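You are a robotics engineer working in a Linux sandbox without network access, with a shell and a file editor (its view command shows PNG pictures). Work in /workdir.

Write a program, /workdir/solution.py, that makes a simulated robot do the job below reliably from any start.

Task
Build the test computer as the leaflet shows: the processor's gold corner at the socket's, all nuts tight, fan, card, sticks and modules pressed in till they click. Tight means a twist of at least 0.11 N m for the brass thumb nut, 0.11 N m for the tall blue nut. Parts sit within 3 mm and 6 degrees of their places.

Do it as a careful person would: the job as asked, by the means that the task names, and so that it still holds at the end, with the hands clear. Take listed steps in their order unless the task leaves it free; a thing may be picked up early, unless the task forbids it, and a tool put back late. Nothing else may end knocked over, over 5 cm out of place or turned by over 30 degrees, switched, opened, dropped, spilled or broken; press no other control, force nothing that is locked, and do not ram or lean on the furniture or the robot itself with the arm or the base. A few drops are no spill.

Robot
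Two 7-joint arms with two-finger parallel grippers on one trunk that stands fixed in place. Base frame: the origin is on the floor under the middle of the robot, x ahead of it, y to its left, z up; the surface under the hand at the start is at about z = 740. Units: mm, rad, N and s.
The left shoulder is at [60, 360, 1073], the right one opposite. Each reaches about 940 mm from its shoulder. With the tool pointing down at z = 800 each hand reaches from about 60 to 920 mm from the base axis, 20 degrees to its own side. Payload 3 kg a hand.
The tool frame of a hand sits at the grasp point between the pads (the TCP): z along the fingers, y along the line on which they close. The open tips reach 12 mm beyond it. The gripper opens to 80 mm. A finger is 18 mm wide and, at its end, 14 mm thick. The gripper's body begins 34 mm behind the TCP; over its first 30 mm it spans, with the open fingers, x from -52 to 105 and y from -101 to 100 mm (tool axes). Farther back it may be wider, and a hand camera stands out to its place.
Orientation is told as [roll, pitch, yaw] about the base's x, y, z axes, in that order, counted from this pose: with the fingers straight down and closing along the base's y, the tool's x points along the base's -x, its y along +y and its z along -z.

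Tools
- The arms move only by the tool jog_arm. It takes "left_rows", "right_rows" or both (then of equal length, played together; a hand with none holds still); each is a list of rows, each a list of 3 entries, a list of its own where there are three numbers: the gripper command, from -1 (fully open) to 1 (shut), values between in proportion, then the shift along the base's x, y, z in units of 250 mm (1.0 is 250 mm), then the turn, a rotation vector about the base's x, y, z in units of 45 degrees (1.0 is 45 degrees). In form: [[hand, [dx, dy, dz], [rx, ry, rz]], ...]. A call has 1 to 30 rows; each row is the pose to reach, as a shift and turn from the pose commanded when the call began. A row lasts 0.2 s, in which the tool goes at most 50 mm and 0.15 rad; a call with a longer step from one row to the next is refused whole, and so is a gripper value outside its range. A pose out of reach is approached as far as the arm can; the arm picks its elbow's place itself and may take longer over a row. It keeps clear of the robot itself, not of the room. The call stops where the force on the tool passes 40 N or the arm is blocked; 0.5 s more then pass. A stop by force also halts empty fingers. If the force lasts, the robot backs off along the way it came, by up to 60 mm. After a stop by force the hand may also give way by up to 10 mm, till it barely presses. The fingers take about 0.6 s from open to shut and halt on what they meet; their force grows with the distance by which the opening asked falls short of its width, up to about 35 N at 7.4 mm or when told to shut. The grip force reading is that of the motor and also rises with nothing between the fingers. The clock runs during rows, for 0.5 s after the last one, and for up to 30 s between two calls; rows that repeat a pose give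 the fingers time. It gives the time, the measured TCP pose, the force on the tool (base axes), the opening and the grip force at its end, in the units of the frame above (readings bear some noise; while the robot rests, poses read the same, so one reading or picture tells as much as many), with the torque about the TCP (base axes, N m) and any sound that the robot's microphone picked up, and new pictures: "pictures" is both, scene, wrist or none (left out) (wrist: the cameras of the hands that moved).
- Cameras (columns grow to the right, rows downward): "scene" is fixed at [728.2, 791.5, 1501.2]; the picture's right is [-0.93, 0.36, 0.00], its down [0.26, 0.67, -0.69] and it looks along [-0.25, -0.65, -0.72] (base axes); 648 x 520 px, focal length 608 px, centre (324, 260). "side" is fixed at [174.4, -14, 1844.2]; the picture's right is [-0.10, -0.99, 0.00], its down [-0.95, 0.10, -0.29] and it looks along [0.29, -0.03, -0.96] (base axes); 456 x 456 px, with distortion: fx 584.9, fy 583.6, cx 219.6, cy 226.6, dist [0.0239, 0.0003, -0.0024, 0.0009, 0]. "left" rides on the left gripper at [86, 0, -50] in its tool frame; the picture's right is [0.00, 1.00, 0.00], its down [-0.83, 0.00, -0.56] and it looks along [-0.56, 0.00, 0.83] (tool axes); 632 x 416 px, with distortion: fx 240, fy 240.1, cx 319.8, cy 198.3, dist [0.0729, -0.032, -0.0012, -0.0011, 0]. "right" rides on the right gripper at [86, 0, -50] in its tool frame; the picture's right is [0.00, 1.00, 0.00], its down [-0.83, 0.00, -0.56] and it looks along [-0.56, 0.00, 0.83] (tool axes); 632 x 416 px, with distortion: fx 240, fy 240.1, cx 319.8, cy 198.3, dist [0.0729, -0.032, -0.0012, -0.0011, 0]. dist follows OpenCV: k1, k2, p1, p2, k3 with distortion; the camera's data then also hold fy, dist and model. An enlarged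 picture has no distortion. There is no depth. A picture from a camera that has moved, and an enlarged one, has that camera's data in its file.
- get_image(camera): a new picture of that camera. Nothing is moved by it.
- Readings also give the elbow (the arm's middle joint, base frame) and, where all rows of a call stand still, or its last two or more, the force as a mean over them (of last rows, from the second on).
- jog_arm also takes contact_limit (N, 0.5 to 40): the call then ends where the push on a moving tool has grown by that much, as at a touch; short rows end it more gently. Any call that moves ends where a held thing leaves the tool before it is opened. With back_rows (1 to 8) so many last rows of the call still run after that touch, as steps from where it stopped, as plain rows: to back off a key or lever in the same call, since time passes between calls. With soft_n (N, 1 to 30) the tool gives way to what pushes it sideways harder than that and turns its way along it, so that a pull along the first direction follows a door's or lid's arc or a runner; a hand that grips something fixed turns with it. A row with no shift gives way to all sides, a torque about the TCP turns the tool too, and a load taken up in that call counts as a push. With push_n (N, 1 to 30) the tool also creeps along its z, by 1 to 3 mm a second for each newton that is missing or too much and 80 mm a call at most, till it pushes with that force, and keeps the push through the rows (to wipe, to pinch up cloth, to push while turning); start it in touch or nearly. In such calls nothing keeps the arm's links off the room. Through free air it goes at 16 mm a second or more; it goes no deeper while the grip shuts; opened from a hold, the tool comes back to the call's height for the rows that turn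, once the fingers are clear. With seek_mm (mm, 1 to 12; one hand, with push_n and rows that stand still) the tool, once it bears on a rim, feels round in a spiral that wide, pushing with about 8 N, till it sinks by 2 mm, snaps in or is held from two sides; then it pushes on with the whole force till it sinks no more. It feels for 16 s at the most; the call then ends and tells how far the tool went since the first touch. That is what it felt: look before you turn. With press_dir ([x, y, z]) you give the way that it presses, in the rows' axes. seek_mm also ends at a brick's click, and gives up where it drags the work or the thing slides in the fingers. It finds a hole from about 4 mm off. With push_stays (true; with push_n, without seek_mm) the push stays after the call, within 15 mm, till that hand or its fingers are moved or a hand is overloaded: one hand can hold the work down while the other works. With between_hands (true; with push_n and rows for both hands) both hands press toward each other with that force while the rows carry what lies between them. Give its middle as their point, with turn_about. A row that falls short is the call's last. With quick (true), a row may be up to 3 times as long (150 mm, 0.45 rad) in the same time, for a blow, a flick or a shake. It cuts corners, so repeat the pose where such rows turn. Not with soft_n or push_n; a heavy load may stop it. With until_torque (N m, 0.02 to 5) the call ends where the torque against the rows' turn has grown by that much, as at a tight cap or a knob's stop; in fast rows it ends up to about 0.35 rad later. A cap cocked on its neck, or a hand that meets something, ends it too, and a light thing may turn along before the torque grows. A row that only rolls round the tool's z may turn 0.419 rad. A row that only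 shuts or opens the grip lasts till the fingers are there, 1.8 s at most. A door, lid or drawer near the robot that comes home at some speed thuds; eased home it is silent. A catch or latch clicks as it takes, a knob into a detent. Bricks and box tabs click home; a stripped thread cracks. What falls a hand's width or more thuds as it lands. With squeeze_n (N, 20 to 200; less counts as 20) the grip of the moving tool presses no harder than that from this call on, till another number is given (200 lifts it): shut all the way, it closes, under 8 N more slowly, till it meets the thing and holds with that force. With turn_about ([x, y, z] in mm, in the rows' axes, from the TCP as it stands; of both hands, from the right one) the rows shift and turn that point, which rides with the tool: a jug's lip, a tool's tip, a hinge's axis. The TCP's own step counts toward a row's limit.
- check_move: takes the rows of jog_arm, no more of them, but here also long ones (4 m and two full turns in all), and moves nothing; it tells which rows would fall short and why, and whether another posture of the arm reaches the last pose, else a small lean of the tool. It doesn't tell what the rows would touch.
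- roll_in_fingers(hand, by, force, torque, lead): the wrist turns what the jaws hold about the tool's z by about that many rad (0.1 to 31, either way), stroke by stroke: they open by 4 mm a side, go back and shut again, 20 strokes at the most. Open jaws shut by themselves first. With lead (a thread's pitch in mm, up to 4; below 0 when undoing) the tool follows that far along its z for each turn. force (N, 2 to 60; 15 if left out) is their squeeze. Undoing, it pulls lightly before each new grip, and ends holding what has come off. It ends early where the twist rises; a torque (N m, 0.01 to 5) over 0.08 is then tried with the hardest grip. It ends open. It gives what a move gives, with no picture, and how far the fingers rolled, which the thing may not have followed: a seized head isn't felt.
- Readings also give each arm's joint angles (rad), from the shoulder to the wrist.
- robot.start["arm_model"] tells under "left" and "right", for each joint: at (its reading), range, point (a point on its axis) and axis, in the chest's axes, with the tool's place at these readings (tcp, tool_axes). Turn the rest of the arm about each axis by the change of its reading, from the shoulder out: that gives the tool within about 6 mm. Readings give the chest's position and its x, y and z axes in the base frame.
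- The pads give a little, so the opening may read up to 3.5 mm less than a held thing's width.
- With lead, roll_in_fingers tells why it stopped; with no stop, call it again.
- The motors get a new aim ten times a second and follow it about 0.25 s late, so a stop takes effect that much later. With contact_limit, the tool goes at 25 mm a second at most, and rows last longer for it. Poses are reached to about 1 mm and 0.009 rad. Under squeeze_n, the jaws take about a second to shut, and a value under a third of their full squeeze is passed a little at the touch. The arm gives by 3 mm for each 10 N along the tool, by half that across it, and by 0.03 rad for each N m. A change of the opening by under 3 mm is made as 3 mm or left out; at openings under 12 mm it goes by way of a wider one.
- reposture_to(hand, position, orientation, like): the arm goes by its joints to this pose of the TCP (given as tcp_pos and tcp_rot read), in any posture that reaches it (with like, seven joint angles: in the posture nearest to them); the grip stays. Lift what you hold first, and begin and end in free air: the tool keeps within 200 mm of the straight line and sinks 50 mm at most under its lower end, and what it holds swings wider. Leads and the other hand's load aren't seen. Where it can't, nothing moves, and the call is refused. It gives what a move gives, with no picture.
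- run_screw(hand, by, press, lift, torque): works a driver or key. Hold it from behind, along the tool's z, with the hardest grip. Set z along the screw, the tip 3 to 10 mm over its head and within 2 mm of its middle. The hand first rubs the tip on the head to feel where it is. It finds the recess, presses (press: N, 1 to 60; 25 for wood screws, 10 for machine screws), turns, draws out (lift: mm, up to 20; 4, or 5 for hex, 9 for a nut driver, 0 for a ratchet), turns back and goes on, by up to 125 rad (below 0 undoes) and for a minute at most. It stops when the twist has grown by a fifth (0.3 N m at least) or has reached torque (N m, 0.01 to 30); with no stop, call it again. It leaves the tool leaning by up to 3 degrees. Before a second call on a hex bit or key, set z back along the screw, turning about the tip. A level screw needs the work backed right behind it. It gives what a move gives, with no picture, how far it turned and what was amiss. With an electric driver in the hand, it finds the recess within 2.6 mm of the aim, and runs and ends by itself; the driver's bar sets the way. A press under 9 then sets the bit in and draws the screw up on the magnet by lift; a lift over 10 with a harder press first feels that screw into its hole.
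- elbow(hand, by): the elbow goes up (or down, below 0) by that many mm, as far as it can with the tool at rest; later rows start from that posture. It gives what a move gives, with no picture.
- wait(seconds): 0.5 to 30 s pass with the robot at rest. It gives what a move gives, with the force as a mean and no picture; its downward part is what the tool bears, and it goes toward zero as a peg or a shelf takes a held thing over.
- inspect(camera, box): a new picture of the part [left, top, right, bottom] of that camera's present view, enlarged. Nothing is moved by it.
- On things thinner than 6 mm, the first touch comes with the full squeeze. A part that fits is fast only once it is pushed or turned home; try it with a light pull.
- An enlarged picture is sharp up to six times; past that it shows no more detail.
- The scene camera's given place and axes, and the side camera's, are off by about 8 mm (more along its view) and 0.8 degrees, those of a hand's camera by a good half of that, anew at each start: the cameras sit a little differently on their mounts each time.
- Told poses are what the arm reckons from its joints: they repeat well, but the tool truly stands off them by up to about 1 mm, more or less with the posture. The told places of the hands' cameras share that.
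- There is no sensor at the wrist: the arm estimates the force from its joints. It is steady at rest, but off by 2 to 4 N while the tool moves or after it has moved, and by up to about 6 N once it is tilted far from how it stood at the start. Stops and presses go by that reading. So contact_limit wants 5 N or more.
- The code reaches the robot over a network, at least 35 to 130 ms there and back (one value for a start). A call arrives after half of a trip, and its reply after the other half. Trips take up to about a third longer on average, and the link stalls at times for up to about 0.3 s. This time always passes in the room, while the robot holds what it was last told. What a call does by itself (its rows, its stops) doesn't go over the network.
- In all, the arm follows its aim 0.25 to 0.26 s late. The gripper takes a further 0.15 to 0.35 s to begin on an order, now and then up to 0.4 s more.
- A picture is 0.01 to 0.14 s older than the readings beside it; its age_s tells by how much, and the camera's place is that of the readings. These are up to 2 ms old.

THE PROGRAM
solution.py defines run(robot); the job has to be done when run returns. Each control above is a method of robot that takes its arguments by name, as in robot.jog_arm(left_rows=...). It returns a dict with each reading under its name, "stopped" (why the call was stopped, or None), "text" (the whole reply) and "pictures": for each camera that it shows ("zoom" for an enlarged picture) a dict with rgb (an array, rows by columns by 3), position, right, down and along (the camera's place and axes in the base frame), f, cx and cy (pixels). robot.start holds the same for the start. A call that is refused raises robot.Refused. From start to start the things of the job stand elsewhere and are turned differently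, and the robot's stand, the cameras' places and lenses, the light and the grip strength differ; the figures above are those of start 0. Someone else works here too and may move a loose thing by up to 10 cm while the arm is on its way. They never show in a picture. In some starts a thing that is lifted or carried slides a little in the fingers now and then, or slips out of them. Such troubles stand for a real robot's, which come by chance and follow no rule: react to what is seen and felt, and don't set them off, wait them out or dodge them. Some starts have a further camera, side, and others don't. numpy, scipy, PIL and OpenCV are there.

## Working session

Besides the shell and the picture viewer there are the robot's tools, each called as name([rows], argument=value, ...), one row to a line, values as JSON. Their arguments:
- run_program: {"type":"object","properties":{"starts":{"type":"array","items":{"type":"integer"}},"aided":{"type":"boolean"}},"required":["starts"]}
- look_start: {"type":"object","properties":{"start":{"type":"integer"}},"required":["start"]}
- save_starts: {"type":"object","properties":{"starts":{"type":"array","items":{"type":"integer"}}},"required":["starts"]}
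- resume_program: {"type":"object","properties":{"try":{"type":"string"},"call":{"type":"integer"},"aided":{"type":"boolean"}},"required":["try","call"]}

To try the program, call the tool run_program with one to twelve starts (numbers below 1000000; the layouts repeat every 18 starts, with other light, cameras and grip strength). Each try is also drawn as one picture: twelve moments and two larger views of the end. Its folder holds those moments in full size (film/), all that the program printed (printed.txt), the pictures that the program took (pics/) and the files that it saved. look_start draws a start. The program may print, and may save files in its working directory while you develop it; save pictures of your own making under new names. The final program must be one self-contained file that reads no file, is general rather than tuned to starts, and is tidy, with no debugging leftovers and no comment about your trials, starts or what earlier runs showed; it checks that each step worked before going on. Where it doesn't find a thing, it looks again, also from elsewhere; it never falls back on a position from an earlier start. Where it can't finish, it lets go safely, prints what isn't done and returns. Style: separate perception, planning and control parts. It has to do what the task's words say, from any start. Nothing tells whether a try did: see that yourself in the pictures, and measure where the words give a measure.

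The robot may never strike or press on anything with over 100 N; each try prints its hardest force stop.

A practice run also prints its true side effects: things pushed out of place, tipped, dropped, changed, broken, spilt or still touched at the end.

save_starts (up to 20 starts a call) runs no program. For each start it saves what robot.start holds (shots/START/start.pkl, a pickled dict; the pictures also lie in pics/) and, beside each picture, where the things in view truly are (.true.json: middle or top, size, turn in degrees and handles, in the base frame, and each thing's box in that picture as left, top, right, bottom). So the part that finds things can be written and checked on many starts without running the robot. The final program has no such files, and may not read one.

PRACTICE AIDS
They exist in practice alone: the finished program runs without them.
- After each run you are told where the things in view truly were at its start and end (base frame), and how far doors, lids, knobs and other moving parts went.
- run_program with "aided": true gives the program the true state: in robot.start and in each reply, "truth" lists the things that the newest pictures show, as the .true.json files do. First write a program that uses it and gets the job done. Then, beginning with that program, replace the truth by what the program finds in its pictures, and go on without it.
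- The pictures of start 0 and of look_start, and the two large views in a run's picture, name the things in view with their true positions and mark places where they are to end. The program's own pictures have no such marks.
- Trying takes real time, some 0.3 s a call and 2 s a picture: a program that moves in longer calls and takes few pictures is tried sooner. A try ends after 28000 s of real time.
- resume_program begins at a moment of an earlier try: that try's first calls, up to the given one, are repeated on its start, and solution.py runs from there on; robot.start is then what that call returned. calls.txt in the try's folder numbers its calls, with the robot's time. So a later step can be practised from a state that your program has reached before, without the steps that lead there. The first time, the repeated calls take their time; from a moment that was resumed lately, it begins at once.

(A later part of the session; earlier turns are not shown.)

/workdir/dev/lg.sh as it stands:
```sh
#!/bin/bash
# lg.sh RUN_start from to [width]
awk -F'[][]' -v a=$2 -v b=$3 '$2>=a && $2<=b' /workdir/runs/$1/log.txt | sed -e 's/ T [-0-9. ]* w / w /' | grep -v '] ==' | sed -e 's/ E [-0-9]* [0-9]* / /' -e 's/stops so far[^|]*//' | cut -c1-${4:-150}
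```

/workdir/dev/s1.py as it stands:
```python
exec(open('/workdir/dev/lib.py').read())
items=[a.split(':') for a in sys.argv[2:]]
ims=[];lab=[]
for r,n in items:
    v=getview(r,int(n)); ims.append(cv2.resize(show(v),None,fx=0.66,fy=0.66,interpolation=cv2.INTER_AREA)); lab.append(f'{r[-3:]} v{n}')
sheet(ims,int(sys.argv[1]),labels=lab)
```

```bash
cd /workdir; python3 dev/s1.py 3 038_start234:233 038_start234:234 038_start234:235 038_start234:236 038_start234:239 038_start234:240; grep -n "CARD" src/22_parts.py | head -30; sed -n '/^class Place/,/^STEPS/p' src/22_parts.py; sed -n '/^STEPS/,$p' src/22_parts.py
```

```text
58:CARD_SLOT, RED_SLOT, PURPLE_SLOT, YELLOW_SLOT = (0.3, 74), (70, 46), (-70, 30), (-70, -44)
76:    block(*CARD_SLOT, 61.6, 8, (BOARD_TOP, 11.5), 'dark', 'outline'),
136:CARD = Kind('network card', 1, [
164:KINDS = [BOARD, FRAME, STICK, CARD, YELLOW, FAN, SINK, PROCESSOR, RED, PURPLE, BLUE_NUT, BRASS_NUT, SPACER]
167:KEYED = [STICK, CARD, YELLOW] + UNMARKED
200:    [Place(CARD, CARD_SLOT, SLOT_LEVEL, 8, 5, 'press')],
class Place:
    """Where a part belongs, in the frame's axes.

    Coming down, the part meets its stud or slot at entry above that, and it is surely
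    on or in it at inside. There it is left to slide, or it is pressed or screwed home.
    """

    def __init__(self, kind, spot, height, entry, inside, fixing=None):
        self.kind, self.pose = kind, shift(*spot, height)
        self.entry, self.inside, self.fixing = entry, inside, fixing


BOARD_LEVEL = RAIL_TOP + SPACER_HEIGHT + 0.2
SINK_LEVEL = BOARD_LEVEL + SOCKET_FLOOR + PROCESSOR_TOP
SLOT_LEVEL = BOARD_LEVEL + SLOT_FLOOR
FRAME_PLACE = Place(FRAME, (0, 0), 0, 0, 0)
BOARD_PLACE = Place(BOARD, (0, 0), BOARD_LEVEL, FRAME_STUD_TOP - BOARD_LEVEL, 6)

# The leaflet's steps; within one step the order is free.
STEPS = [
STEPS = [
    [Place(SPACER, stud, RAIL_TOP, FRAME_STUD_TOP - RAIL_TOP, 12) for stud in CORNER_STUDS],
    [BOARD_PLACE],
    [Place(BRASS_NUT, stud, BOARD_LEVEL + BOARD_TOP, 9.7, 7.3, 'screw') for stud in CORNER_STUDS],
    [Place(PROCESSOR, SOCKET, BOARD_LEVEL + SOCKET_FLOOR, 4, 3.5)],
    [Place(SINK, SOCKET, SINK_LEVEL, 17.3, 5)],
    [Place(BLUE_NUT, stud, SINK_LEVEL + SINK_EAR_TOP, 13.3, 11, 'screw') for stud in SINK_STUDS],
    [Place(FAN, SOCKET, SINK_LEVEL + SINK_TOP, 5, 3, 'press')],
    [Place(STICK, slot, SLOT_LEVEL, 5.1, 3.3, 'press') for slot in STICK_SLOTS],
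    [Place(CARD, CARD_SLOT, SLOT_LEVEL, 8, 5, 'press')],
    [Place(RED, RED_SLOT, SLOT_LEVEL, 8, 5, 'press')],
    [Place(PURPLE, PURPLE_SLOT, SLOT_LEVEL, 5.1, 3.3, 'press')],
    [Place(YELLOW, YELLOW_SLOT, SLOT_LEVEL, 9.1, 6.5, 'press')],
]

# The bench and what is fixed on it, about the middle of the parts tray. Walls bound it at the rear and right.
TRAY_TOP = 5.0
TRAY = Kind('tray', 1, [block(0, 0, 199, 249, (0, TRAY_TOP), 'tan', 'outline')], ['tan'], turns=(0, 180))
BENCH_X, BENCH_Y = (-235, 305), (-300, 850)
PEDESTAL = block(-61.7, 84.5, 30, 30, (TRAY_TOP, 14))
HOLDERS = [block(40.3, -40.3, 12.5, 141, (TRAY_TOP, 22)), block(82.3, -40.3, 12.5, 141, (TRAY_TOP, 22)),
           block(40.5, 92.3, 64, 9, (TRAY_TOP, 16)), block(-12.1, 4.6, 13, 28, (TRAY_TOP, 21)),
           block(-67.9, -95.4, 9, 17, (TRAY_TOP, 14)), block(-12.3, -73.5, 15, 56, (TRAY_TOP, 15))]
ON_BOARD_REST = shift(-4.5, 555, 16)
BOARD_REST = moved([block(0, 0, 121, 150, (-16, -12)), *[block(0, y, 121, 16, (-12, 0)) for y in (-60, 60)]],
                   ON_BOARD_REST)
NEXT_BENCH = [box((-300, 900), (BENCH_Y[1] + 15, 1500), (0, 70)), box((-300, 900), (BENCH_Y[1] + 190, 1500), (0, 400))]

# The leaflet's stand and its sheet, about the middle of their foot, which is somewhere behind the frame.
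LEAFLET = Solid([(0, -3), (0, 195), (335, 195)], -214, 214, at=ALONG_Y)
LEAFLET_SHEET = box((6, 380), (-210.3, 210.3), (0, 0), 'light', at=turn(y=-60))
ABOVE_MARGIN = shift(10, 0, 17)
BEHIND_FRAME = shift(110, 275)
```

```bash
cd /workdir; for r in runs/038_*; do echo $r; grep -E "height network|slid|sight v[0-9]+ network" $r/log.txt | awk '/network/{p=1} p' | head -12 | cut -c1-100; done
```

```text
runs/038_start227
[669] sight v196 network card 0.67 [-1.4 -0. 0.7 -0.7 0.3 -0.1]
[673] sight v197 network card 0.7 [-0.3 0. -1.3 0.1 -5.3 0. ]
[673] slid 5.3
[675] height network card 7.6 xy [0.5 0. ]
[676] height network card -0.6 xy [0.7 3.7]
[689] sight v200 network card 0.81 [-1. -0.1 1. 0.3 -0.1 -0. ]
[693] sight v201 network card 0.82 [-0.1 0. -0.6 -0.1 -1.1 0.1]
[697] height network card 4.9 xy [-0.2 -0.2]
[698] height network card 0.7 xy [0.4 0.1]
[777] slid 4.6
runs/038_start228
[768] sight v233 network card 0.71 [-1.1 0.1 1.4 -0.6 -0.3 0.1]
[772] sight v234 network card 0.72 [ 0.1 -0.4 -0.1 -0. 1. -0.1]
[776] height network card 5.1 xy [-0. -0.4]
[777] height network card -0.4 xy [-1.9 0.6]
runs/038_start229
[655] sight v196 network card 0.71 [-1. 0.1 1.1 -0.4 0.3 0.1]
[659] sight v197 network card 0.64 [-1.4 -0.3 1.4 0.2 -1.5 0.1]
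[663] height network card 5.0 xy [0.1 0.4]
[664] height network card -0.9 xy [-0.2 -0.2]
[769] slid 3.4
runs/038_start230
[660] sight v184 network card 0.62 [-0.5 -0.1 0.7 -0.3 0.3 -0.1]
[664] sight v185 network card 0.58 [-3.5 -0.1 0.8 0.2 -0.8 0.3]
[664] slid 2.7
[668] height network card 8.5 xy [0.5 0.3]
[669] height network card 7.7 xy [-11.3 -2.6]
[673] sight v188 network card 0.65 [ 2.9 0.2 -2. -0.2 1.1 -0.3]
[677] height network card 6.8 xy [0.3 0.3]
[678] height network card -1.0 xy [ 2.9 -0. ]
[757] slid 0.9
runs/038_start231
[639] sight v196 network card 0.7 [-0.9 -0. 0.9 -0.5 1.1 -0. ]
[643] sight v197 network card 0.67 [ 0.7 -0.1 0.4 -0. -1.2 0.4]
[647] height network card 5.4 xy [-0. 0.5]
[648] height network card 3.1 xy [ 0. -0.2]
runs/038_start232
[689] sight v195 network card 0.68 [-1.3 0.1 1.3 -0.5 0.3 0. ]
[693] sight v196 network card 0.68 [ 0.8 -0.3 2.2 0.5 -9.7 0.3]
[697] height network card 6.0 xy [0.1 0.2]
[698] height network card 3.0 xy [-2.5 -0.1]
runs/038_start233
[762] sight v226 network card 0.43 [ 0.4 -0.1 -1. -0.8 3.9 0.3]
[766] sight v227 network card 0.6 [ 0.9 -0.2 0.1 -0.2 -1.8 0. ]
[770] height network card 5.5 xy [ 0.4 -0.3]
[771] height network card 0.2 xy [-0.6 0.1]
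[843] slid 0.7
runs/038_start234
[833] sight v233 network card 0.7 [-1.7 0.1 2. -0.4 0.6 0. ]
[837] sight v234 network card 0.57 [-3.5 -0.9 8.6 0.5 -9.5 0.2]
[837] slid 7.8
[840] sight v235 network card 0.71 [ 3. 0.8 -9.5 -0.5 7.9 -0.1]
[840] slid 14.6
[843] sight v236 network card 0.72 [-0.5 0. 0.5 0.1 1.1 -0.1]
[847] height network card 8.3 xy [0.2 0.5]
[848] height network card 5.3 xy [-2.9 0.4]
[851] sight v239 network card 0.37 [ 1.2 -0.5 -0.7 -0.4 -0.9 0.1]
[882] sight v249 network card 0.65 [ 0. 0. 0.4 0. -2. -0.1]
[886] sight v250 network card 0.7 [-0.1 0.1 0.2 0. 0.1 -0.1]
[888] height network card 0.2 xy [0.1 0.3]
runs/038_start235
[697] sight v206 network card 0.66 [-1.4 0.1 0.7 -1. 1.3 0. ]
[701] sight v207 network card 0.49 [ 4.1 -0.2 -1.9 0.3 1.7 0.1]
[705] height network card 4.8 xy [0.4 0. ]
[706] height network card -0.0 xy [0.3 0.2]
runs/038_start236
[810] sight v243 network card 0.64 [-1.5 -0.2 1. -0.4 1.4 -0. ]
[814] sight v244 network card 0.65 [ 0.2 -0. -0.3 0. -0.3 0. ]
[818] height network card 5.0 xy [-0.2 -0.1]
[819] height network card 1.7 xy [-0.1 -0.5]
runs/038_start237
[784] sight v233 network card 0.65 [-0.2 0.1 0.2 -0.6 -1. 0. ]
[788] sight v234 network card 0.64 [-0.4 -0.2 0.8 0.1 -3.8 -0. ]
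[792] height network card 5.3 xy [-0.2 0.3]
[793] height network card 0.3 xy [-0.2 0. ]
[865] slid 1.0
runs/038_start238
[652] sight v189 network card 0.65 [-0.9 0. 1. -0.2 0.1 0. ]
[675] sight v196 network card 0.59 [-0.6 0.2 -0.3 0.1 -2.1 0.1]
[679] sight v197 network card 0.72 [ 0.5 -0.2 -0.4 -0.2 0.3 -0.1]
[681] height network card -0.6 xy [-0.4 0.1]
[681] height network card -0.6 xy [-0.4 0.1]
[691] sight v199 network card 0.57 [-0. -0.2 0.1 -0.2 -0. 0.3]
[696] sight v200 network card 0.59 [-0.4 0.1 0.1 0.2 -0. 0.3]
[705] sight v201 network card 0.53 [ 3.2 0.3 -2. 0.3 4.1 -0.2]
[711] sight v202 network card 0.57 [-10.1 -0.2 4.7 -0.5 -4. 0.1]
[711] slid 7.4
[714] sight v203 network card 0.74 [ 7. 0. -2.9 0.2 -0.1 0.1]
[718] height network card 6.3 xy [ 0.2 -0.2]
```

View /workdir/v/a.png

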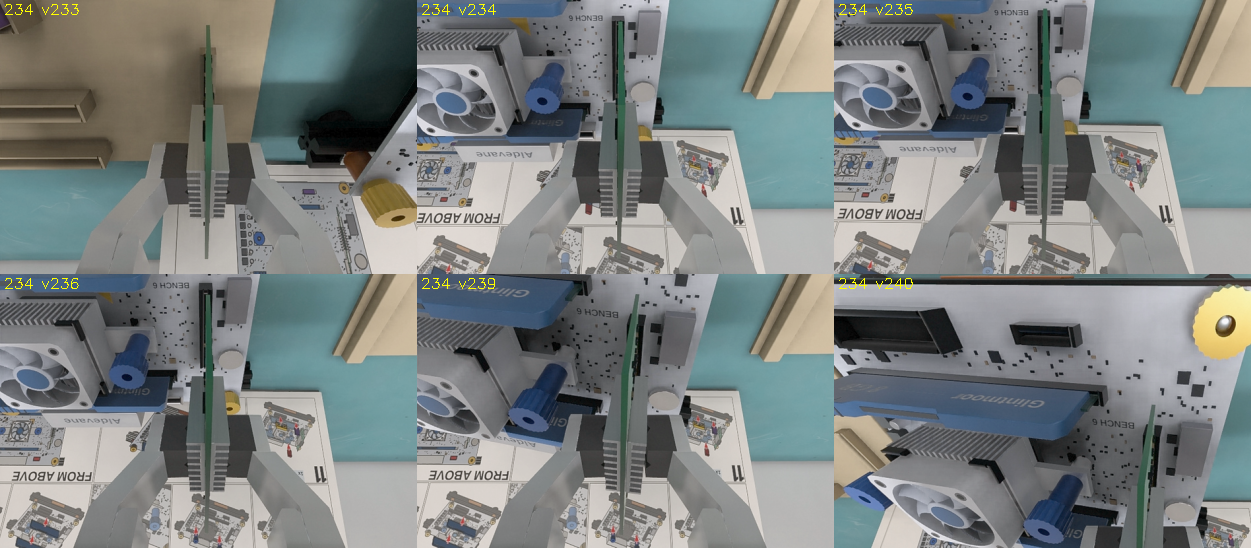

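```bash
cd /workdir; sed -n 1,168p src/22_parts.py
```

```text
# ---------------------------------------------------------------------------
# Shapes: the parts and the bench
#
# Each part is drawn as it sits in the finished computer: x away from the frame's
# label, z up, the origin in the middle of its underside.
# ---------------------------------------------------------------------------

def chamfered(long, wide, corner):
    x, y = long / 2, wide / 2
    return [(corner - x, -y), (x - corner, -y), (x, corner - y), (x, y - corner),
            (x - corner, y), (corner - x, y), (-x, y - corner), (-x, corner - y)]


class Pinch:
    """A way to take a part: the spot between the pads, the part's width there and the axis on
    which they close. The TCP may stay short of the spot by up to slack. plays tell by how much the
    fingers open to take the part and to let it go; risk is what speaks against the pinch.
    A pinch that does not close along one of the part's own axes is rough: the part may turn in it.
    One that has only the fingers' tips on the part needs them to point a certain way."""

    def __init__(self, spot, width, axis, slack, plays=(8.0, 8.0), risk=0.0, pointing=None):
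        self.spot, self.width, self.slack, self.plays, self.risk = np.array(spot, float), width, slack, plays, risk
        self.rough, self.pointing = not isinstance(axis, str), pointing
        self.axis = axis if self.rough else np.eye(3)['xyz'.index(axis)]


class Kind:
    """What is known of a sort of part.

    tints are the colours that give it away, the surest first; turns are the yaws at which it looks and
    fits the same (ANY_TURN for a round one) and lies the other ways in which it may come to rest.
    A part that is pressed in has a crown: where shut fingers can push it, and with which yaw.
    """

    def __init__(self, name, count, solids, tints, pinches=(), turns=(0,), lies=(), crown=None):
        self.name, self.count, self.solids, self.tints = name, count, solids, tints
        self.pinches, self.turns, self.round, self.crown = pinches, turns, turns is ANY_TURN, crown
        self.bodies = [solid for solid in solids if not solid.flat]
        self.against_board = [solid.untinted() if solid.tint == 'grey' else solid for solid in solids]
        self.corners = np.vstack([solid.corners for solid in self.bodies])
        self.middle = (self.corners.min(0) + self.corners.max(0)) / 2
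        self.radius = np.linalg.norm(self.corners - self.middle, axis=1).max()
        self.skin = np.vstack([solid.skin() for solid in self.bodies])
        self.rests = [np.eye(4)] + [self.resting(pose @ shift(*-self.middle)) for pose in lies]

    def resting(self, pose):
        """The pose, lowered or raised till the part rests on the level of the origin."""
        return shift(z=-carry(pose, self.corners)[:, 2].min()) @ pose


ANY_TURN = tuple(range(0, 360, 15))
CORNER_STUDS = [(x, y) for x in (76, -76) for y in (96, -96)]
RAIL_TOP, FRAME_STUD_TOP, SPACER_HEIGHT = 28.0, 53.5, 14.0
BOARD_TOP, SOCKET_FLOOR, SLOT_FLOOR, BOARD_STUD_TOP = 1.6, 5.6, 3.5, 31.4
SOCKET = (0, -18)
SINK_STUDS = [(0, 32), (0, -68)]
STICK_SLOTS = [(46, -18), (-46, -18)]
CARD_SLOT, RED_SLOT, PURPLE_SLOT, YELLOW_SLOT = (0.3, 74), (70, 46), (-70, 30), (-70, -44)
PROCESSOR_TOP, SINK_EAR_TOP, SINK_TOP = 5.0, 7.5, 25.8

FRAME = Kind('frame', 1, [
    *[block(x, 0, 19.4, 240, (8, 27.6), 'dark', 'outline') for x in (-76, 76)],
    *[block(0, y, 132.6, 19.4, (8, 27.6), 'dark', 'outline') for y in (-59.7, 59.7)],
    *[block(x, y, 11.4, 15.9, (RAIL_TOP, RAIL_TOP), 'light') for x, y in CORNER_STUDS],
    *[rod(x, y, 5, (RAIL_TOP, FRAME_STUD_TOP), None, 'outline') for x, y in CORNER_STUDS],
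    *[rod(x, y, 18, (0, 8), None, 'none') for x, y in CORNER_STUDS],
    box((14, 22), (-22, 22), (86.3, 86.3), 'orange', 'none', turn(y=-90)),
], ['dark'], turns=(0, 180))

BOARD = Kind('mainboard', 1, [
    block(0, 0, 170, 212, (0.2, BOARD_TOP), 'light', 'outline'),
    block(74.5, -18, 20.4, 75.5, (BOARD_TOP, 28.3)),
    *[rod(x, y, size, (BOARD_TOP, BOARD_TOP), tint) for x, y in CORNER_STUDS
      for size, tint in ((10.9, 'gold'), (6.1, None))],
    *[block(*slot, 6.9, 139, (BOARD_TOP, 8.6), 'dark', 'outline') for slot in STICK_SLOTS],
    block(*CARD_SLOT, 61.6, 8, (BOARD_TOP, 11.5), 'dark', 'outline'),
    block(*PURPLE_SLOT, 6.9, 25.5, (BOARD_TOP, 8.6), 'dark', 'outline'),
    block(*YELLOW_SLOT, 15.4, 56.2, (BOARD_TOP, 12.6), 'dark', 'outline'),
    block(*RED_SLOT, 10.5, 18.2, (BOARD_TOP, 11.5), None, 'outline'),
    block(*SOCKET, 46, 46, (BOARD_TOP, SOCKET_FLOOR), 'dark', 'outline'),
    block(*SOCKET, 32.1, 32.1, (SOCKET_FLOOR, SOCKET_FLOOR), 'gold'),
    Solid([(-17.5, 14.6), (-32.3, 14.6), (-32.3, -0.2)], BOARD_TOP, BOARD_TOP, 'gold'),
    block(-19.9, 94, 29.9, 13.9, (BOARD_TOP, 6.4)), rod(30, 94, 19.4, (BOARD_TOP, 4.4), None, 'outline'),
    block(0, -90, 70, 20, (BOARD_TOP, 10), None, 'none'),
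    *[rod(x, y, 10, (BOARD_TOP, 13.1), None, 'none') for x, y in SINK_STUDS],
    *[rod(x, y, 5, (13.1, BOARD_STUD_TOP), None, 'none') for x, y in SINK_STUDS],
], ['light'], [Pinch((*SINK_STUDS[0], 15.5), 10, 'y', 0), Pinch((74.5, -10, 25), 20.4, 'x', 4)])

SPACER = Kind('spacer', 4, [
    rod(0, 0, 14, (0, SPACER_HEIGHT), 'orange', 'outline'), rod(0, 0, 5.9, (SPACER_HEIGHT, SPACER_HEIGHT)),
], ['orange'], [Pinch((0, 0, 10), 14, 'y', 8)], ANY_TURN, [turn(y=90), turn(y=-90)])

BRASS_NUT = Kind('brass nut', 4, [
    rod(0, 0, 13.4, (0, 3.7), 'gold', 'outline'), rod(0, 0, 18.5, (3.7, 14.8), 'gold', 'outline'),
    rod(0, 0, 5.6, (14.8, 14.8)), rod(0, 0, 5.6, (0, 0), at=turn(x=180)),
], ['gold'], [Pinch((0, 0, 12), 18.5, 'y', 9)], ANY_TURN, [turn(y=90), turn(y=180)])

BLUE_NUT = Kind('blue nut', 2, [
    rod(0, 0, 13, (0, 20), 'blue', 'outline'), rod(0, 0, 18.6, (20, 31), 'blue', 'outline'),
    rod(0, 0, 5.6, (31, 31)), rod(0, 0, 5.6, (0, 0), at=turn(x=180)),
], ['blue'], [Pinch((0, 0, 27), 18.6, 'y', 9), Pinch((0, 0, 15.5), 31, 'z', 9)], ANY_TURN, [turn(y=81.5), turn(y=180)])

PROCESSOR = Kind('processor', 1, [
    Solid([(-19.9, -19.9), (19.9, -19.9), (19.9, 19.9), (-14, 19.9), (-19.9, 14)], 0, 1.6, 'green', 'outline'),
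    Solid(chamfered(33, 33, 1.7), 1.6, 4.6, 'grey', 'outline'),
    Solid([(-14.6, 14.6), (-14.6, 2.9), (-2.9, 14.6)], PROCESSOR_TOP, PROCESSOR_TOP, 'gold'),
], ['green', 'grey'], [
    *[Pinch((0, 0, 13.7), 33, axis, 0, (4.5, 14)) for axis in 'yx'],
    *[Pinch((0, 0, 11), 40, axis, 2) for axis in 'yx']])

SINK = Kind('heat sink', 1, [
    block(0, 0, 56.2, 58.2, (3.5, SINK_TOP), 'grey', 'outline'), block(0, 0, 18.1, 118.2, (3.5, SINK_EAR_TOP), 'grey'),
    block(0, 0, 34, 34, (0, 3.5), None, 'none'),
    *[rod(0, y, 6.1, (SINK_EAR_TOP, SINK_EAR_TOP)) for y in (-50, 50)],
    *[block(x * a, y * b, c, d, (SINK_TOP, 29.3), 'dark', 'outline') for x in (-1, 1) for y in (-1, 1)
      for a, b, c, d in ((26.7, 22.7, 2.3, 10.3), (22.7, 26.7, 10.3, 2.3))],
], ['grey'], [Pinch((0, 0, 22), 56.2, 'x', 6), Pinch((0, 0, 24), 58.2, 'y', 6)], (0, 180))

FAN = Kind('fan', 1, [
    Solid(chamfered(50, 50, 3.2), 0, 14.9, 'grey'), rod(0, 0, 46.8, (14.9, 14.9)),
    rod(0, 0, 15.4, (14.9, 14.9), 'blue', 'none'),
    *[rod(x, y, 4.7, (14.9, 14.9)) for x in (-20, 20) for y in (-20, 20)],
    rod(0, 0, 46.8, (0, 0), at=turn(x=180)), rod(0, 0, 21, (0, 0), 'light', at=turn(x=180)),
], ['blue', 'grey'], [Pinch((0, 0, 15), 50, axis, 4) for axis in 'xy'], (0, 90, 180, 270),
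    crown=((0, 0, 14.9), 0))

STICK = Kind('memory stick', 2, [
    Solid([(-63.7, 4.9), (63.7, 4.9), (63.7, 30.6), (-63.7, 30.6)], -3.3, 3.3, 'blue', 'outline', ALONG_X),
    Solid([(10.5, 30.6), (63.5, 30.6), (60.2, 34), (14.4, 34)], -3.3, 3.3, 'blue', 'outline', ALONG_X),
    Solid([(-25.3, 30.6), (-63.5, 30.6), (-60.2, 34), (-29.1, 34)], -3.3, 3.3, 'blue', 'outline', ALONG_X),
    block(0, 0, 1.3, 133.4, (0, 16), None, 'none'),
], ['blue'], [*[Pinch((0, y, 28), 6.6, 'x', 6) for y in (0, 52, -52)],
              *[Pinch((0, y, 17), 34, 'z', 9.7) for y in (40, -40, 0, 57, -57)]],
    lies=[turn(y=90), turn(y=-90)], crown=((0, -6, 30.6), 0))

CARD = Kind('network card', 1, [
    box((-46.1, 46.1), (-0.8, 0.8), (9, 62.2), 'green', 'outline'),
    box((-16, 16), (-7, 7), (26.3, 58.6), 'grey', 'outline'),
    box((26.5, 45.4), (-6, -0.8), (21, 36)), box((-28.2, 28.2), (-0.8, 0.8), (0, 9), None, 'none'),
], ['green'], [Pinch((0, 0, 50), 14, 'y', 6), *[Pinch((x, 0, 35.6), 53.2, 'z', 9) for x in (39, -39)],
               *[Pinch((0, 14.2 * y, z), 32, axis, 0, pointing=(0, -y, 0))
                 for y in (-1, 1) for z, axis in ((46, 'x'), (42.5, 'z'))]],
    lies=[turn(x=90), turn(x=-90)], crown=((0, 0, 62.2), 90))

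RED = Kind('red module', 1, [
    Solid(chamfered(8.6, 17.7, 1.6), 10, 41.2, 'red', 'outline'), block(0, 0, 4.5, 12.2, (0, 10), None, 'none'),
], ['red'], [Pinch((0, 0, 35), 17.8, 'y', 8), Pinch((0, 0, 10), 17.8, 'y', 9), Pinch((0, 0, 10), 8.6, 'x', 7)],
    lies=[turn(y=90)], crown=((0, 0, 41.2), 0))

PURPLE = Kind('purple module', 1, [
    Solid(chamfered(7.8, 21.8, 0.6), 6, 45.5, 'purple', 'outline'), block(0, 0, 1.6, 20.2, (0, 6), None, 'none'),
], ['purple'], [Pinch((0, 0, 45), 7.8, 'x', 6, (14, 6)), Pinch((0, 0, 39), 21.8, 'y', 8, risk=10),
                Pinch((0, 0, 9), 21.8, 'y', 9.5), Pinch((0, 0, 9), 7.8, 'x', 7)],
    lies=[turn(y=90)], crown=((0, 0, 45.5), 0))

YELLOW = Kind('yellow module', 1, [
    block(0, 0, 13, 50.2, (35.5, 37.5), 'gold', 'outline'), block(5.5, 0, 2, 46.2, (13.5, 35.4), 'gold', 'outline'),
    *[block(0, y, 13, 2, (13.5, 35.5), 'gold', 'outline') for y in (-24.1, 24.1)],
    block(0, 0, 9.2, 50.7, (0, 9.4), 'grey', 'outline'), block(0, 0, 12.8, 52, (9.4, 13.5), 'grey', 'outline'),
    block(1, 0, 7, 9.6, (20.5, 30.5), 'plain', 'none'), *[rod(0, y, 5, (13.5, 24), 'plain', 'none') for y in (-14, 14)],
], ['gold'], [Pinch((0, 0, 28), 51, 'y', 12), Pinch((0, 0, 17), 51, 'y', 9), Pinch((0, 0, 6), 52, 'y', 9)],
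    lies=[turn(y=90), turn(y=-90)], crown=((0, 0, 37.5), 0))

KINDS = [BOARD, FRAME, STICK, CARD, YELLOW, FAN, SINK, PROCESSOR, RED, PURPLE, BLUE_NUT, BRASS_NUT, SPACER]
# Thin parts that stand only in a holder or slot and go in only one way round; some do not show which.
UNMARKED = [RED, PURPLE]
KEYED = [STICK, CARD, YELLOW] + UNMARKED
# Parts that one hand alone cannot turn over.
```

```bash
cd /workdir; for s in 228 236; do n=$(grep "does not go in" runs/038_start$s/log.txt | head -1 | sed 's/\[\([0-9]*\)\].*/\1/'); echo == $s $n; dev/lg.sh 038_start$s $((n-45)) $n 190; done
```

```text
== 228 149
[104] l  6r g22  > 550.2 122.3 818.0 | -0.1 5.9 -90.1 | F -0 0 -2 w 22.5 
[106] again v50 spacer True 0.6 d [ 0.3 -0. 0. ] [ 0. -0. 1.4]
[106] TRANSFER spacer left 33.4 (550,125,757 y-269 p46) -> (744,-109,790 y-45 p-44) PLACE [ 9.5 0. 11.9]
[107] l  27r g38  > 550.9 124.9 821.6 | 0.7 45.7 91.8 | F 1 -1 0 w 37.4 
[109] again v51 spacer True 0.41 d [0.3 0.3 0. ] [0. 0. 2.1]
[110] l  3r g22  > 550.7 125.4 782.1 | 1.0 45.9 94.0 | F 1 0 -1 w 21.4 
[111] l  8r g22 contact=10 > 550.8 125.4 756.5 | 0.1 46.1 93.3 | F 2 1 -1 w 21.4 
[112] l  3r g0  > 550.7 125.4 756.5 | 0.0 46.1 93.2 | F 2 1 -1 w 12.2 
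[114] sight v52 spacer 0.18 [-0. 0. 0. 0. 0. 0.]
[115] l  4r g0  > 550.0 125.3 772.5 | 0.0 46.0 93.2 | F 2 0 -1 w 12.2 
[116] l  27r g0  > 744.4 -109.4 838.5 | -0.1 -43.9 -44.7 | F 2 1 1 w 12.2 
[118] sight v53 spacer 0.29 [-0. 0. 0. 0. 0. 0.]
[120] build v55 True 0.62 [674.91 -20.33 740. 0. 0. 0.07] d [ 0.2 -0.51]
[121] l  3r g0  > 744.1 -109.0 811.8 | -0.1 -43.9 -44.7 | F 2 0 -1 w 12.2 
[122] l  10r g0 contact=6 > 744.0 -109.3 805.6 | -0.1 -44.1 -44.8 | F 4 0 0 w 12.2 row 5: TOUCH
[122] height spacer 25.6 xy [-0.3 0.2]
[123] l  2r g0 push_n=8 seek_mm=3 > 732.2 -110.7 794.9 | 0.9 -45.2 -45.5 | F 2 2 -1 w 12.2 the left went: [-11.8, -1.2, -10.6] | row 2: SANK/HELD
[123] height spacer 15.1 xy [-11.8 -1.3]
[124] l  6r g0  > 745.5 -110.2 838.9 | 0.4 -43.9 -45.1 | F 2 1 -2 w 12.2 
[126] sight v56 spacer 0.29 [-0. 0. 0. 0. 0. 0.]
[128] build v58 True 0.66 [674.99 -20.42 740. 0. 0. 0.1 ] d [ 0.07 -0.1 ]
[129] l  3r g0  > 744.9 -109.5 811.6 | -0.2 -43.8 -44.7 | F 2 0 1 w 12.2 
[130] l  10r g0 contact=6 > 745.4 -110.0 805.4 | -0.2 -44.1 -44.7 | F 3 1 -1 w 12.2 row 6: TOUCH
[130] height spacer 25.4 xy [ 1. -0.4]
[131] l  2r g0 push_n=8 seek_mm=3 > 735.0 -112.5 799.0 | 0.4 -44.3 -45.8 | F 2 0 0 w 12.2 the left went: [-10.1, -2.9, -6.3] | row 2: SANK/HELD
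[131] height spacer 19.0 xy [-9.4 -3. ]
[132] l  5r g0  > 744.5 -110.2 837.5 | -0.1 -43.8 -45.0 | F 4 -1 -0 w 12.2 
[134] sight v59 spacer 0.29 [-0. 0. 0. 0. 0. 0.]
[136] build v61 True 0.67 [674.45 -19.86 740. 0. 0. 0.11] d [-0.54 0.56]
[137] l  3r g0  > 744.5 -109.3 812.0 | -0.1 -43.8 -45.0 | F 2 1 -1 w 12.2 
[138] l  10r g0 contact=6 > 744.3 -109.4 805.5 | -0.1 -43.8 -45.0 | F 3 -0 -0 w 12.2 row 5: TOUCH
[138] height spacer 25.4 xy [ 0.3 -0.4]
[139] l  2r g0 push_n=8 seek_mm=3 > 737.8 -113.7 801.0 | 0.0 -44.4 -45.4 | F 1 -0 0 w 12.2 the left went: [-6.6, -3.9, -4.5] | row 2: SANK/HELD
[139] height spacer 21.0 xy [-6.1 -4.8]
[140] l  5r g0  > 744.5 -108.9 837.5 | 0.0 -44.1 -44.9 | F 3 -0 -1 w 12.2 
[141] l  26r g0  > 550.6 126.0 785.8 | 0.2 46.0 93.5 | F 2 0 -1 w 12.2 
[143] sight v62 spacer 0.33 [-0. 0. 0. 0. 0. 0.]
[144] l  2r g0  > 549.7 125.0 766.3 | 0.1 46.0 93.5 | F 2 -1 -0 w 12.2 
[145] l  4r g0 contact=6 > 550.6 125.6 756.9 | 0.2 46.0 93.5 | F 0 -1 -1 w 12.2 
[145] height spacer 0.4 xy [0.4 0.2]
[145] height spacer 0.4 xy [0.4 0.2]
[146] l  3r g22  > 550.6 125.6 756.9 | 0.2 46.0 93.5 | F 0 -1 -1 w 22.3 
[147] l  7r g22  > 550.1 125.4 821.1 | 0.2 46.0 93.5 | F 2 -1 -2 w 22.3 
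[149] again v63 spacer True 0.41 d [-0.4 0.1 0. ] [-0. -0. -1.1]
[149] TROUBLE the spacer does not go in
== 236 180
[135] seated v63 spacer 0.9 [-0.4 0.3 -0. -0.5 -0. -0. ]
[135] TRANSFER spacer right 28.3 (427,38,756 y-257 p50) -> (558,-116,791 y-180 p-40) PLACE [-9.4 0. 12.6]
[136] l  12r g22  > 620.6 479.3 1040.3 | 0.1 0.2 0.1 | F 1 -0 1 w 22.7 
[137] r  19r g38  > 426.7 38.8 821.4 | 0.1 49.8 103.3 | F 2 -1 0 w 38.5 
[139] again v64 spacer True 0.42 d [ 2.3 -1.7 0. ] [0. 0. 1.7]
[140] r  3r g22  > 428.3 35.8 781.7 | -0.1 50.0 104.6 | F 2 -1 0 w 22.4 
[141] r  8r g22 contact=10 > 429.3 36.2 756.6 | -0.1 50.0 104.6 | F 3 1 1 w 22.4 
[142] r  3r g0  > 429.3 36.2 756.6 | -0.1 50.0 104.6 | F 3 1 1 w 12.5 
[144] sight v65 spacer 0.29 [-0. 0. 0. -0. -0. 0.]
[145] r  4r g0  > 428.8 36.9 772.4 | -0.1 50.0 104.6 | F 3 -0 -1 w 12.5 
[146] r  20r g0  > 558.3 -116.0 837.7 | -0.1 -40.1 -180.0 | F 0 1 1 w 12.5 
[148] sight v66 spacer 0.3 [-0. 0. 0. -0. -0. 0.]
[150] build v68 True 0.51 [625.8 -20.45 740. 0. 0. -0.33] d [ 0.87 -0.08]
[151] r  3r g0  > 559.1 -115.8 811.5 | -0.1 -40.1 180.0 | F -0 1 1 w 12.5 
[152] r  10r g0 contact=6 > 559.1 -115.7 805.8 | -0.1 -40.1 180.0 | F -0 1 2 w 12.3 row 4: TOUCH
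[152] height spacer 25.6 xy [0.3 0.3]
[153] r  2r g0 push_n=8 seek_mm=3 > 564.8 -107.3 797.7 | -0.1 -39.9 -179.9 | F 4 6 7 w 12.1 the right went: [5.8, 8.2, -7.7]
[153] height spacer 17.4 xy [6. 8.7]
[154] r  5r g0  > 556.0 -118.6 834.3 | 0.4 -40.3 179.9 | F -0 1 -1 w 12.1 
[155] r  1r g0  > 558.9 -116.5 837.7 | -0.4 -40.1 180.0 | F -2 0 -2 w 12.1 
[157] sight v69 spacer 0.28 [-0. 0. 0. -0. -0. 0.]
[159] build v71 True 0.5 [626.21 -21.12 740. 0. 0. -0.37] d [ 0.41 -0.66]
[160] r  3r g0  > 559.6 -116.8 811.3 | -0.4 -40.1 179.9 | F -0 -1 2 w 12.1 
[161] r  10r g0 contact=6 > 559.7 -116.4 804.9 | -0.5 -40.2 179.9 | F -0 -1 1 w 12.1 row 5: TOUCH
[161] height spacer 24.7 xy [0.5 0.4]
[162] r  2r g0 push_n=8 seek_mm=3 > 563.2 -108.2 799.3 | -0.1 -40.7 177.7 | F -1 1 2 w 12.1 the right went: [3.4, 8.2, -5.6] | row 2: SANK/HELD
[162] height spacer 19.2 xy [3.9 8.9]
[163] r  5r g0  > 559.1 -117.3 837.9 | 0.1 -39.8 179.5 | F 2 1 -0 w 12.1 
[165] sight v72 spacer 0.28 [-0. 0. 0. -0. -0. 0.]
[167] build v74 True 0.51 [625.45 -20.76 740. 0. 0. -0.18] d [-0.77 0.35]
[168] r  3r g0  > 558.4 -116.4 812.3 | 0.2 -39.8 179.5 | F -0 1 1 w 12.1 
[169] r  10r g0 contact=6 > 558.0 -116.2 805.1 | 0.2 -39.9 179.5 | F 1 2 2 w 12.1 row 5: TOUCH
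[169] height spacer 24.8 xy [-0.7 0.3]
[170] r  2r g0 push_n=8 seek_mm=3 > 565.1 -110.2 797.9 | 0.9 -41.1 176.7 | F -0 2 2 w 12.1 the right went: [7.1, 6.1, -7.1] | row 2: SANK/HELD
[170] height spacer 17.9 xy [6.2 6.6]
[171] r  5r g0  > 558.8 -116.5 837.7 | 0.2 -40.0 179.5 | F 0 -0 0 w 12.1 
[172] r  20r g0  > 428.5 36.4 784.9 | 0.5 49.7 105.4 | F 3 -2 1 w 12.1 
[174] sight v75 spacer 0.28 [-0. 0. 0. -0. -0. 0.]
[175] r  2r g0  > 429.1 35.8 766.6 | 0.3 49.9 105.2 | F 4 -0 1 w 12.1 
[176] r  4r g0 contact=6 > 428.8 35.6 756.4 | 0.3 49.9 105.2 | F 4 -1 3 w 12.1 
[176] height spacer -0.2 xy [ 0.2 -0.4]
[176] height spacer -0.2 xy [ 0.2 -0.4]
[177] r  3r g22  > 428.6 35.6 756.4 | 0.3 49.9 105.2 | F 3 -1 2 w 22.2 
[178] r  7r g22  > 428.4 35.6 820.8 | 0.4 49.9 105.2 | F 3 -0 -2 w 22.2 
[180] again v76 spacer True 0.4 d [-0.5 0.7 0. ] [-0. -0. 0.5]
[180] TROUBLE the spacer does not go in
```

```bash
cd /workdir; python3 dev/s1.py 3 038_start228:50 038_start228:51 038_start228:53 038_start236:64 038_start236:65 038_start236:66; dev/lg.sh 038_start228 60 106 170 | grep -vE "^\[[0-9]+\] [lr] "; echo; dev/lg.sh 038_start228 149 260 170 | grep -vE "^\[[0-9]+\] [lr] " | head -50
```

```text
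[62] id v38 mainboard 0.6 [622.3 319.6 757.8] yaw -193 tilt 11
[68] TRANSFER spacer left 3.7 (536,162,753 y-105 p0) -> (751,76,791 y-15 p0) PLACE [ 0. 0. 12.7]
[71] again v41 spacer True 0.85 d [ 0.4 -0.8 0. ] [0. 0. 0.]
[76] sight v42 spacer 0.86 [ 0.5 -0. -0.7 0. 0.2 -0. ]
[80] sight v43 spacer 0.84 [ 0.3 -0.2 0.3 0.1 0.2 0. ]
[82] build v45 True 0.54 [674.71 -19.82 740. 0. 0. -0.04] d [-0.04 0.5 ]
[84] height spacer 0.4 xy [-0.2 0.3]
[88] seated v46 spacer 0.89 [-0.2 0.3 -0.1 -0. -0. -0. ]
[88] TRANSFER spacer left 52.8 (480,303,754 y14 p6) -> (551,122,754 y-90 p6) ASIDE [6.6 0. 9.3]
[91] again v47 spacer True 0.63 d [-0.6 2.6 0. ] [-0. 0. -4.5]
[96] sight v48 spacer 0.48 [ 0.4 0. -0.1 -0. -5.4 0. ]
[100] sight v49 spacer 0.52 [-0. 0. 0.2 0.1 -1.4 0.3]
[102] height spacer -0.2 xy [-0.4 0.1]
[102] height spacer -0.2 xy [-0.4 0.1]
[106] again v50 spacer True 0.6 d [ 0.3 -0. 0. ] [ 0. -0. 1.4]
[106] TRANSFER spacer left 33.4 (550,125,757 y-269 p46) -> (744,-109,790 y-45 p-44) PLACE [ 9.5 0. 11.9]

[149] again v63 spacer True 0.41 d [-0.4 0.1 0. ] [-0. -0. -1.1]
[149] TROUBLE the spacer does not go in
[150] TRANSFER spacer left 45.6 (550,126,757 y-268 p46) -> (744,-109,790 y-45 p-44) PLACE [ 9.5 0. 11.9]
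[153] again v64 spacer True 0.42 d [0.7 0.1 0. ] [-0. 0. 2.8]
[158] sight v65 spacer 0.18 [ 0. -0. 0. 0. -0. 0.]
[162] sight v66 spacer 0.29 [ 0. -0. 0. 0. -0. 0.]
[164] build v68 True 0.67 [675.85 -21.08 740. 0. 0. 0.27] d [ 1.4 -1.22]
[166] height spacer 25.6 xy [ 0.5 -0.3]
[167] height spacer 19.7 xy [-9.4 -2.5]
[170] sight v69 spacer 0.3 [ 0. -0. 0. 0. -0. 0.]
[172] build v71 True 0.61 [675.24 -20.66 740. 0. 0. 0.33] d [-0.61 0.42]
[174] height spacer 25.8 xy [ 0.6 -0.9]
[175] height spacer 15.0 xy [-11.4 -1.1]
[178] sight v72 spacer 0.29 [ 0. -0. 0. 0. -0. 0.]
[180] build v74 True 0.62 [674.97 -20.58 740. 0. 0. 0.47] d [-0.28 0.09]
[182] height spacer 25.6 xy [ 0.2 -0.1]
[183] height spacer 19.2 xy [-9.4 -3.8]
[187] sight v75 spacer 0.33 [ 0. -0. 0. 0. -0. 0.]
[189] height spacer 0.3 xy [ 0.1 -0. ]
[189] height spacer 0.3 xy [ 0.1 -0. ]
[193] again v76 spacer True 0.41 d [ 0.1 -0.1 0. ] [-0. -0. 1.3]
[193] TROUBLE the spacer does not go in
[194] TRANSFER spacer right 54.9 (551,117,754 y-264 p-2) -> (610,-522,754 y-90 p-2) ASIDE [ 6.7 0. 10.2]
[198] again v77 spacer False 0.0 d [0. 0. 0.] [0. 0. 0.]
[200] id v79 spacer 0.83 [551.2 39.7 740. ] yaw 0 tilt 0
[200] TROUBLE the spacer is not where it was
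[212] askew v82 spacer 0.85 [ 551.1 40. 740. -0.5 0.3 -108.8]
[212] resolve spacer True flat [551.2 40. 747. ] tilt 0 true []
[212] TRANSFER spacer right 3.2 (551,40,753 y-195 p0) -> (752,-116,791 y30 p0) PLACE [ 0. 0. 12.7]
[215] again v83 spacer True 0.76 d [ 0.1 -0.1 0. ] [0. 0. 0.]
[220] sight v84 spacer 0.84 [ 0.6 -0. -0.8 0.1 0.2 0.1]
[224] sight v85 spacer 0.97 [-0.3 -0.3 -0.3 -0.1 0. 0.2]
[226] build v87 True 0.54 [675.62 -20.82 740. 0. 0. 0.35] d [ 0.65 -0.24]
[228] height spacer 0.2 xy [0.1 0.4]
[232] seated v88 spacer 0.91 [-0.3 0. 0.2 -0.1 1.2 -0. ]
[232] TRANSFER mainboard left 2.0 (612,289,773 y-13 p1) -> (649,260,772 y-90 p12) ASIDE [ 0. 32. 15.5]
[236] again v89 mainboard True 0.67 d [-0.6 0.2 -0.3] [-0.1 -0.1 0.1]
[241] sight v90 mainboard 0.84 [-0.2 -0. 0.1 -0. 0.1 0.1]
[245] sight v91 mainboard 0.82 [ 0.2 -0. 0. 0.5 -0.4 0.3]
[245] slid 2.0
[247] height mainboard 0.7 xy [ 0.6 -0.4]
[247] height mainboard 0.7 xy [ 0.6 -0.4]
[251] again v92 mainboard True 0.7 d [0.3 0. 0.9] [-0.2 -0. 0.3]
[255] id v94 spacer 0.84 [657.4 369.3 740. ] yaw 0 tilt 0
[256] id v95 spacer 0.86 [664.7 405. 740. ] yaw 0 tilt 0
```

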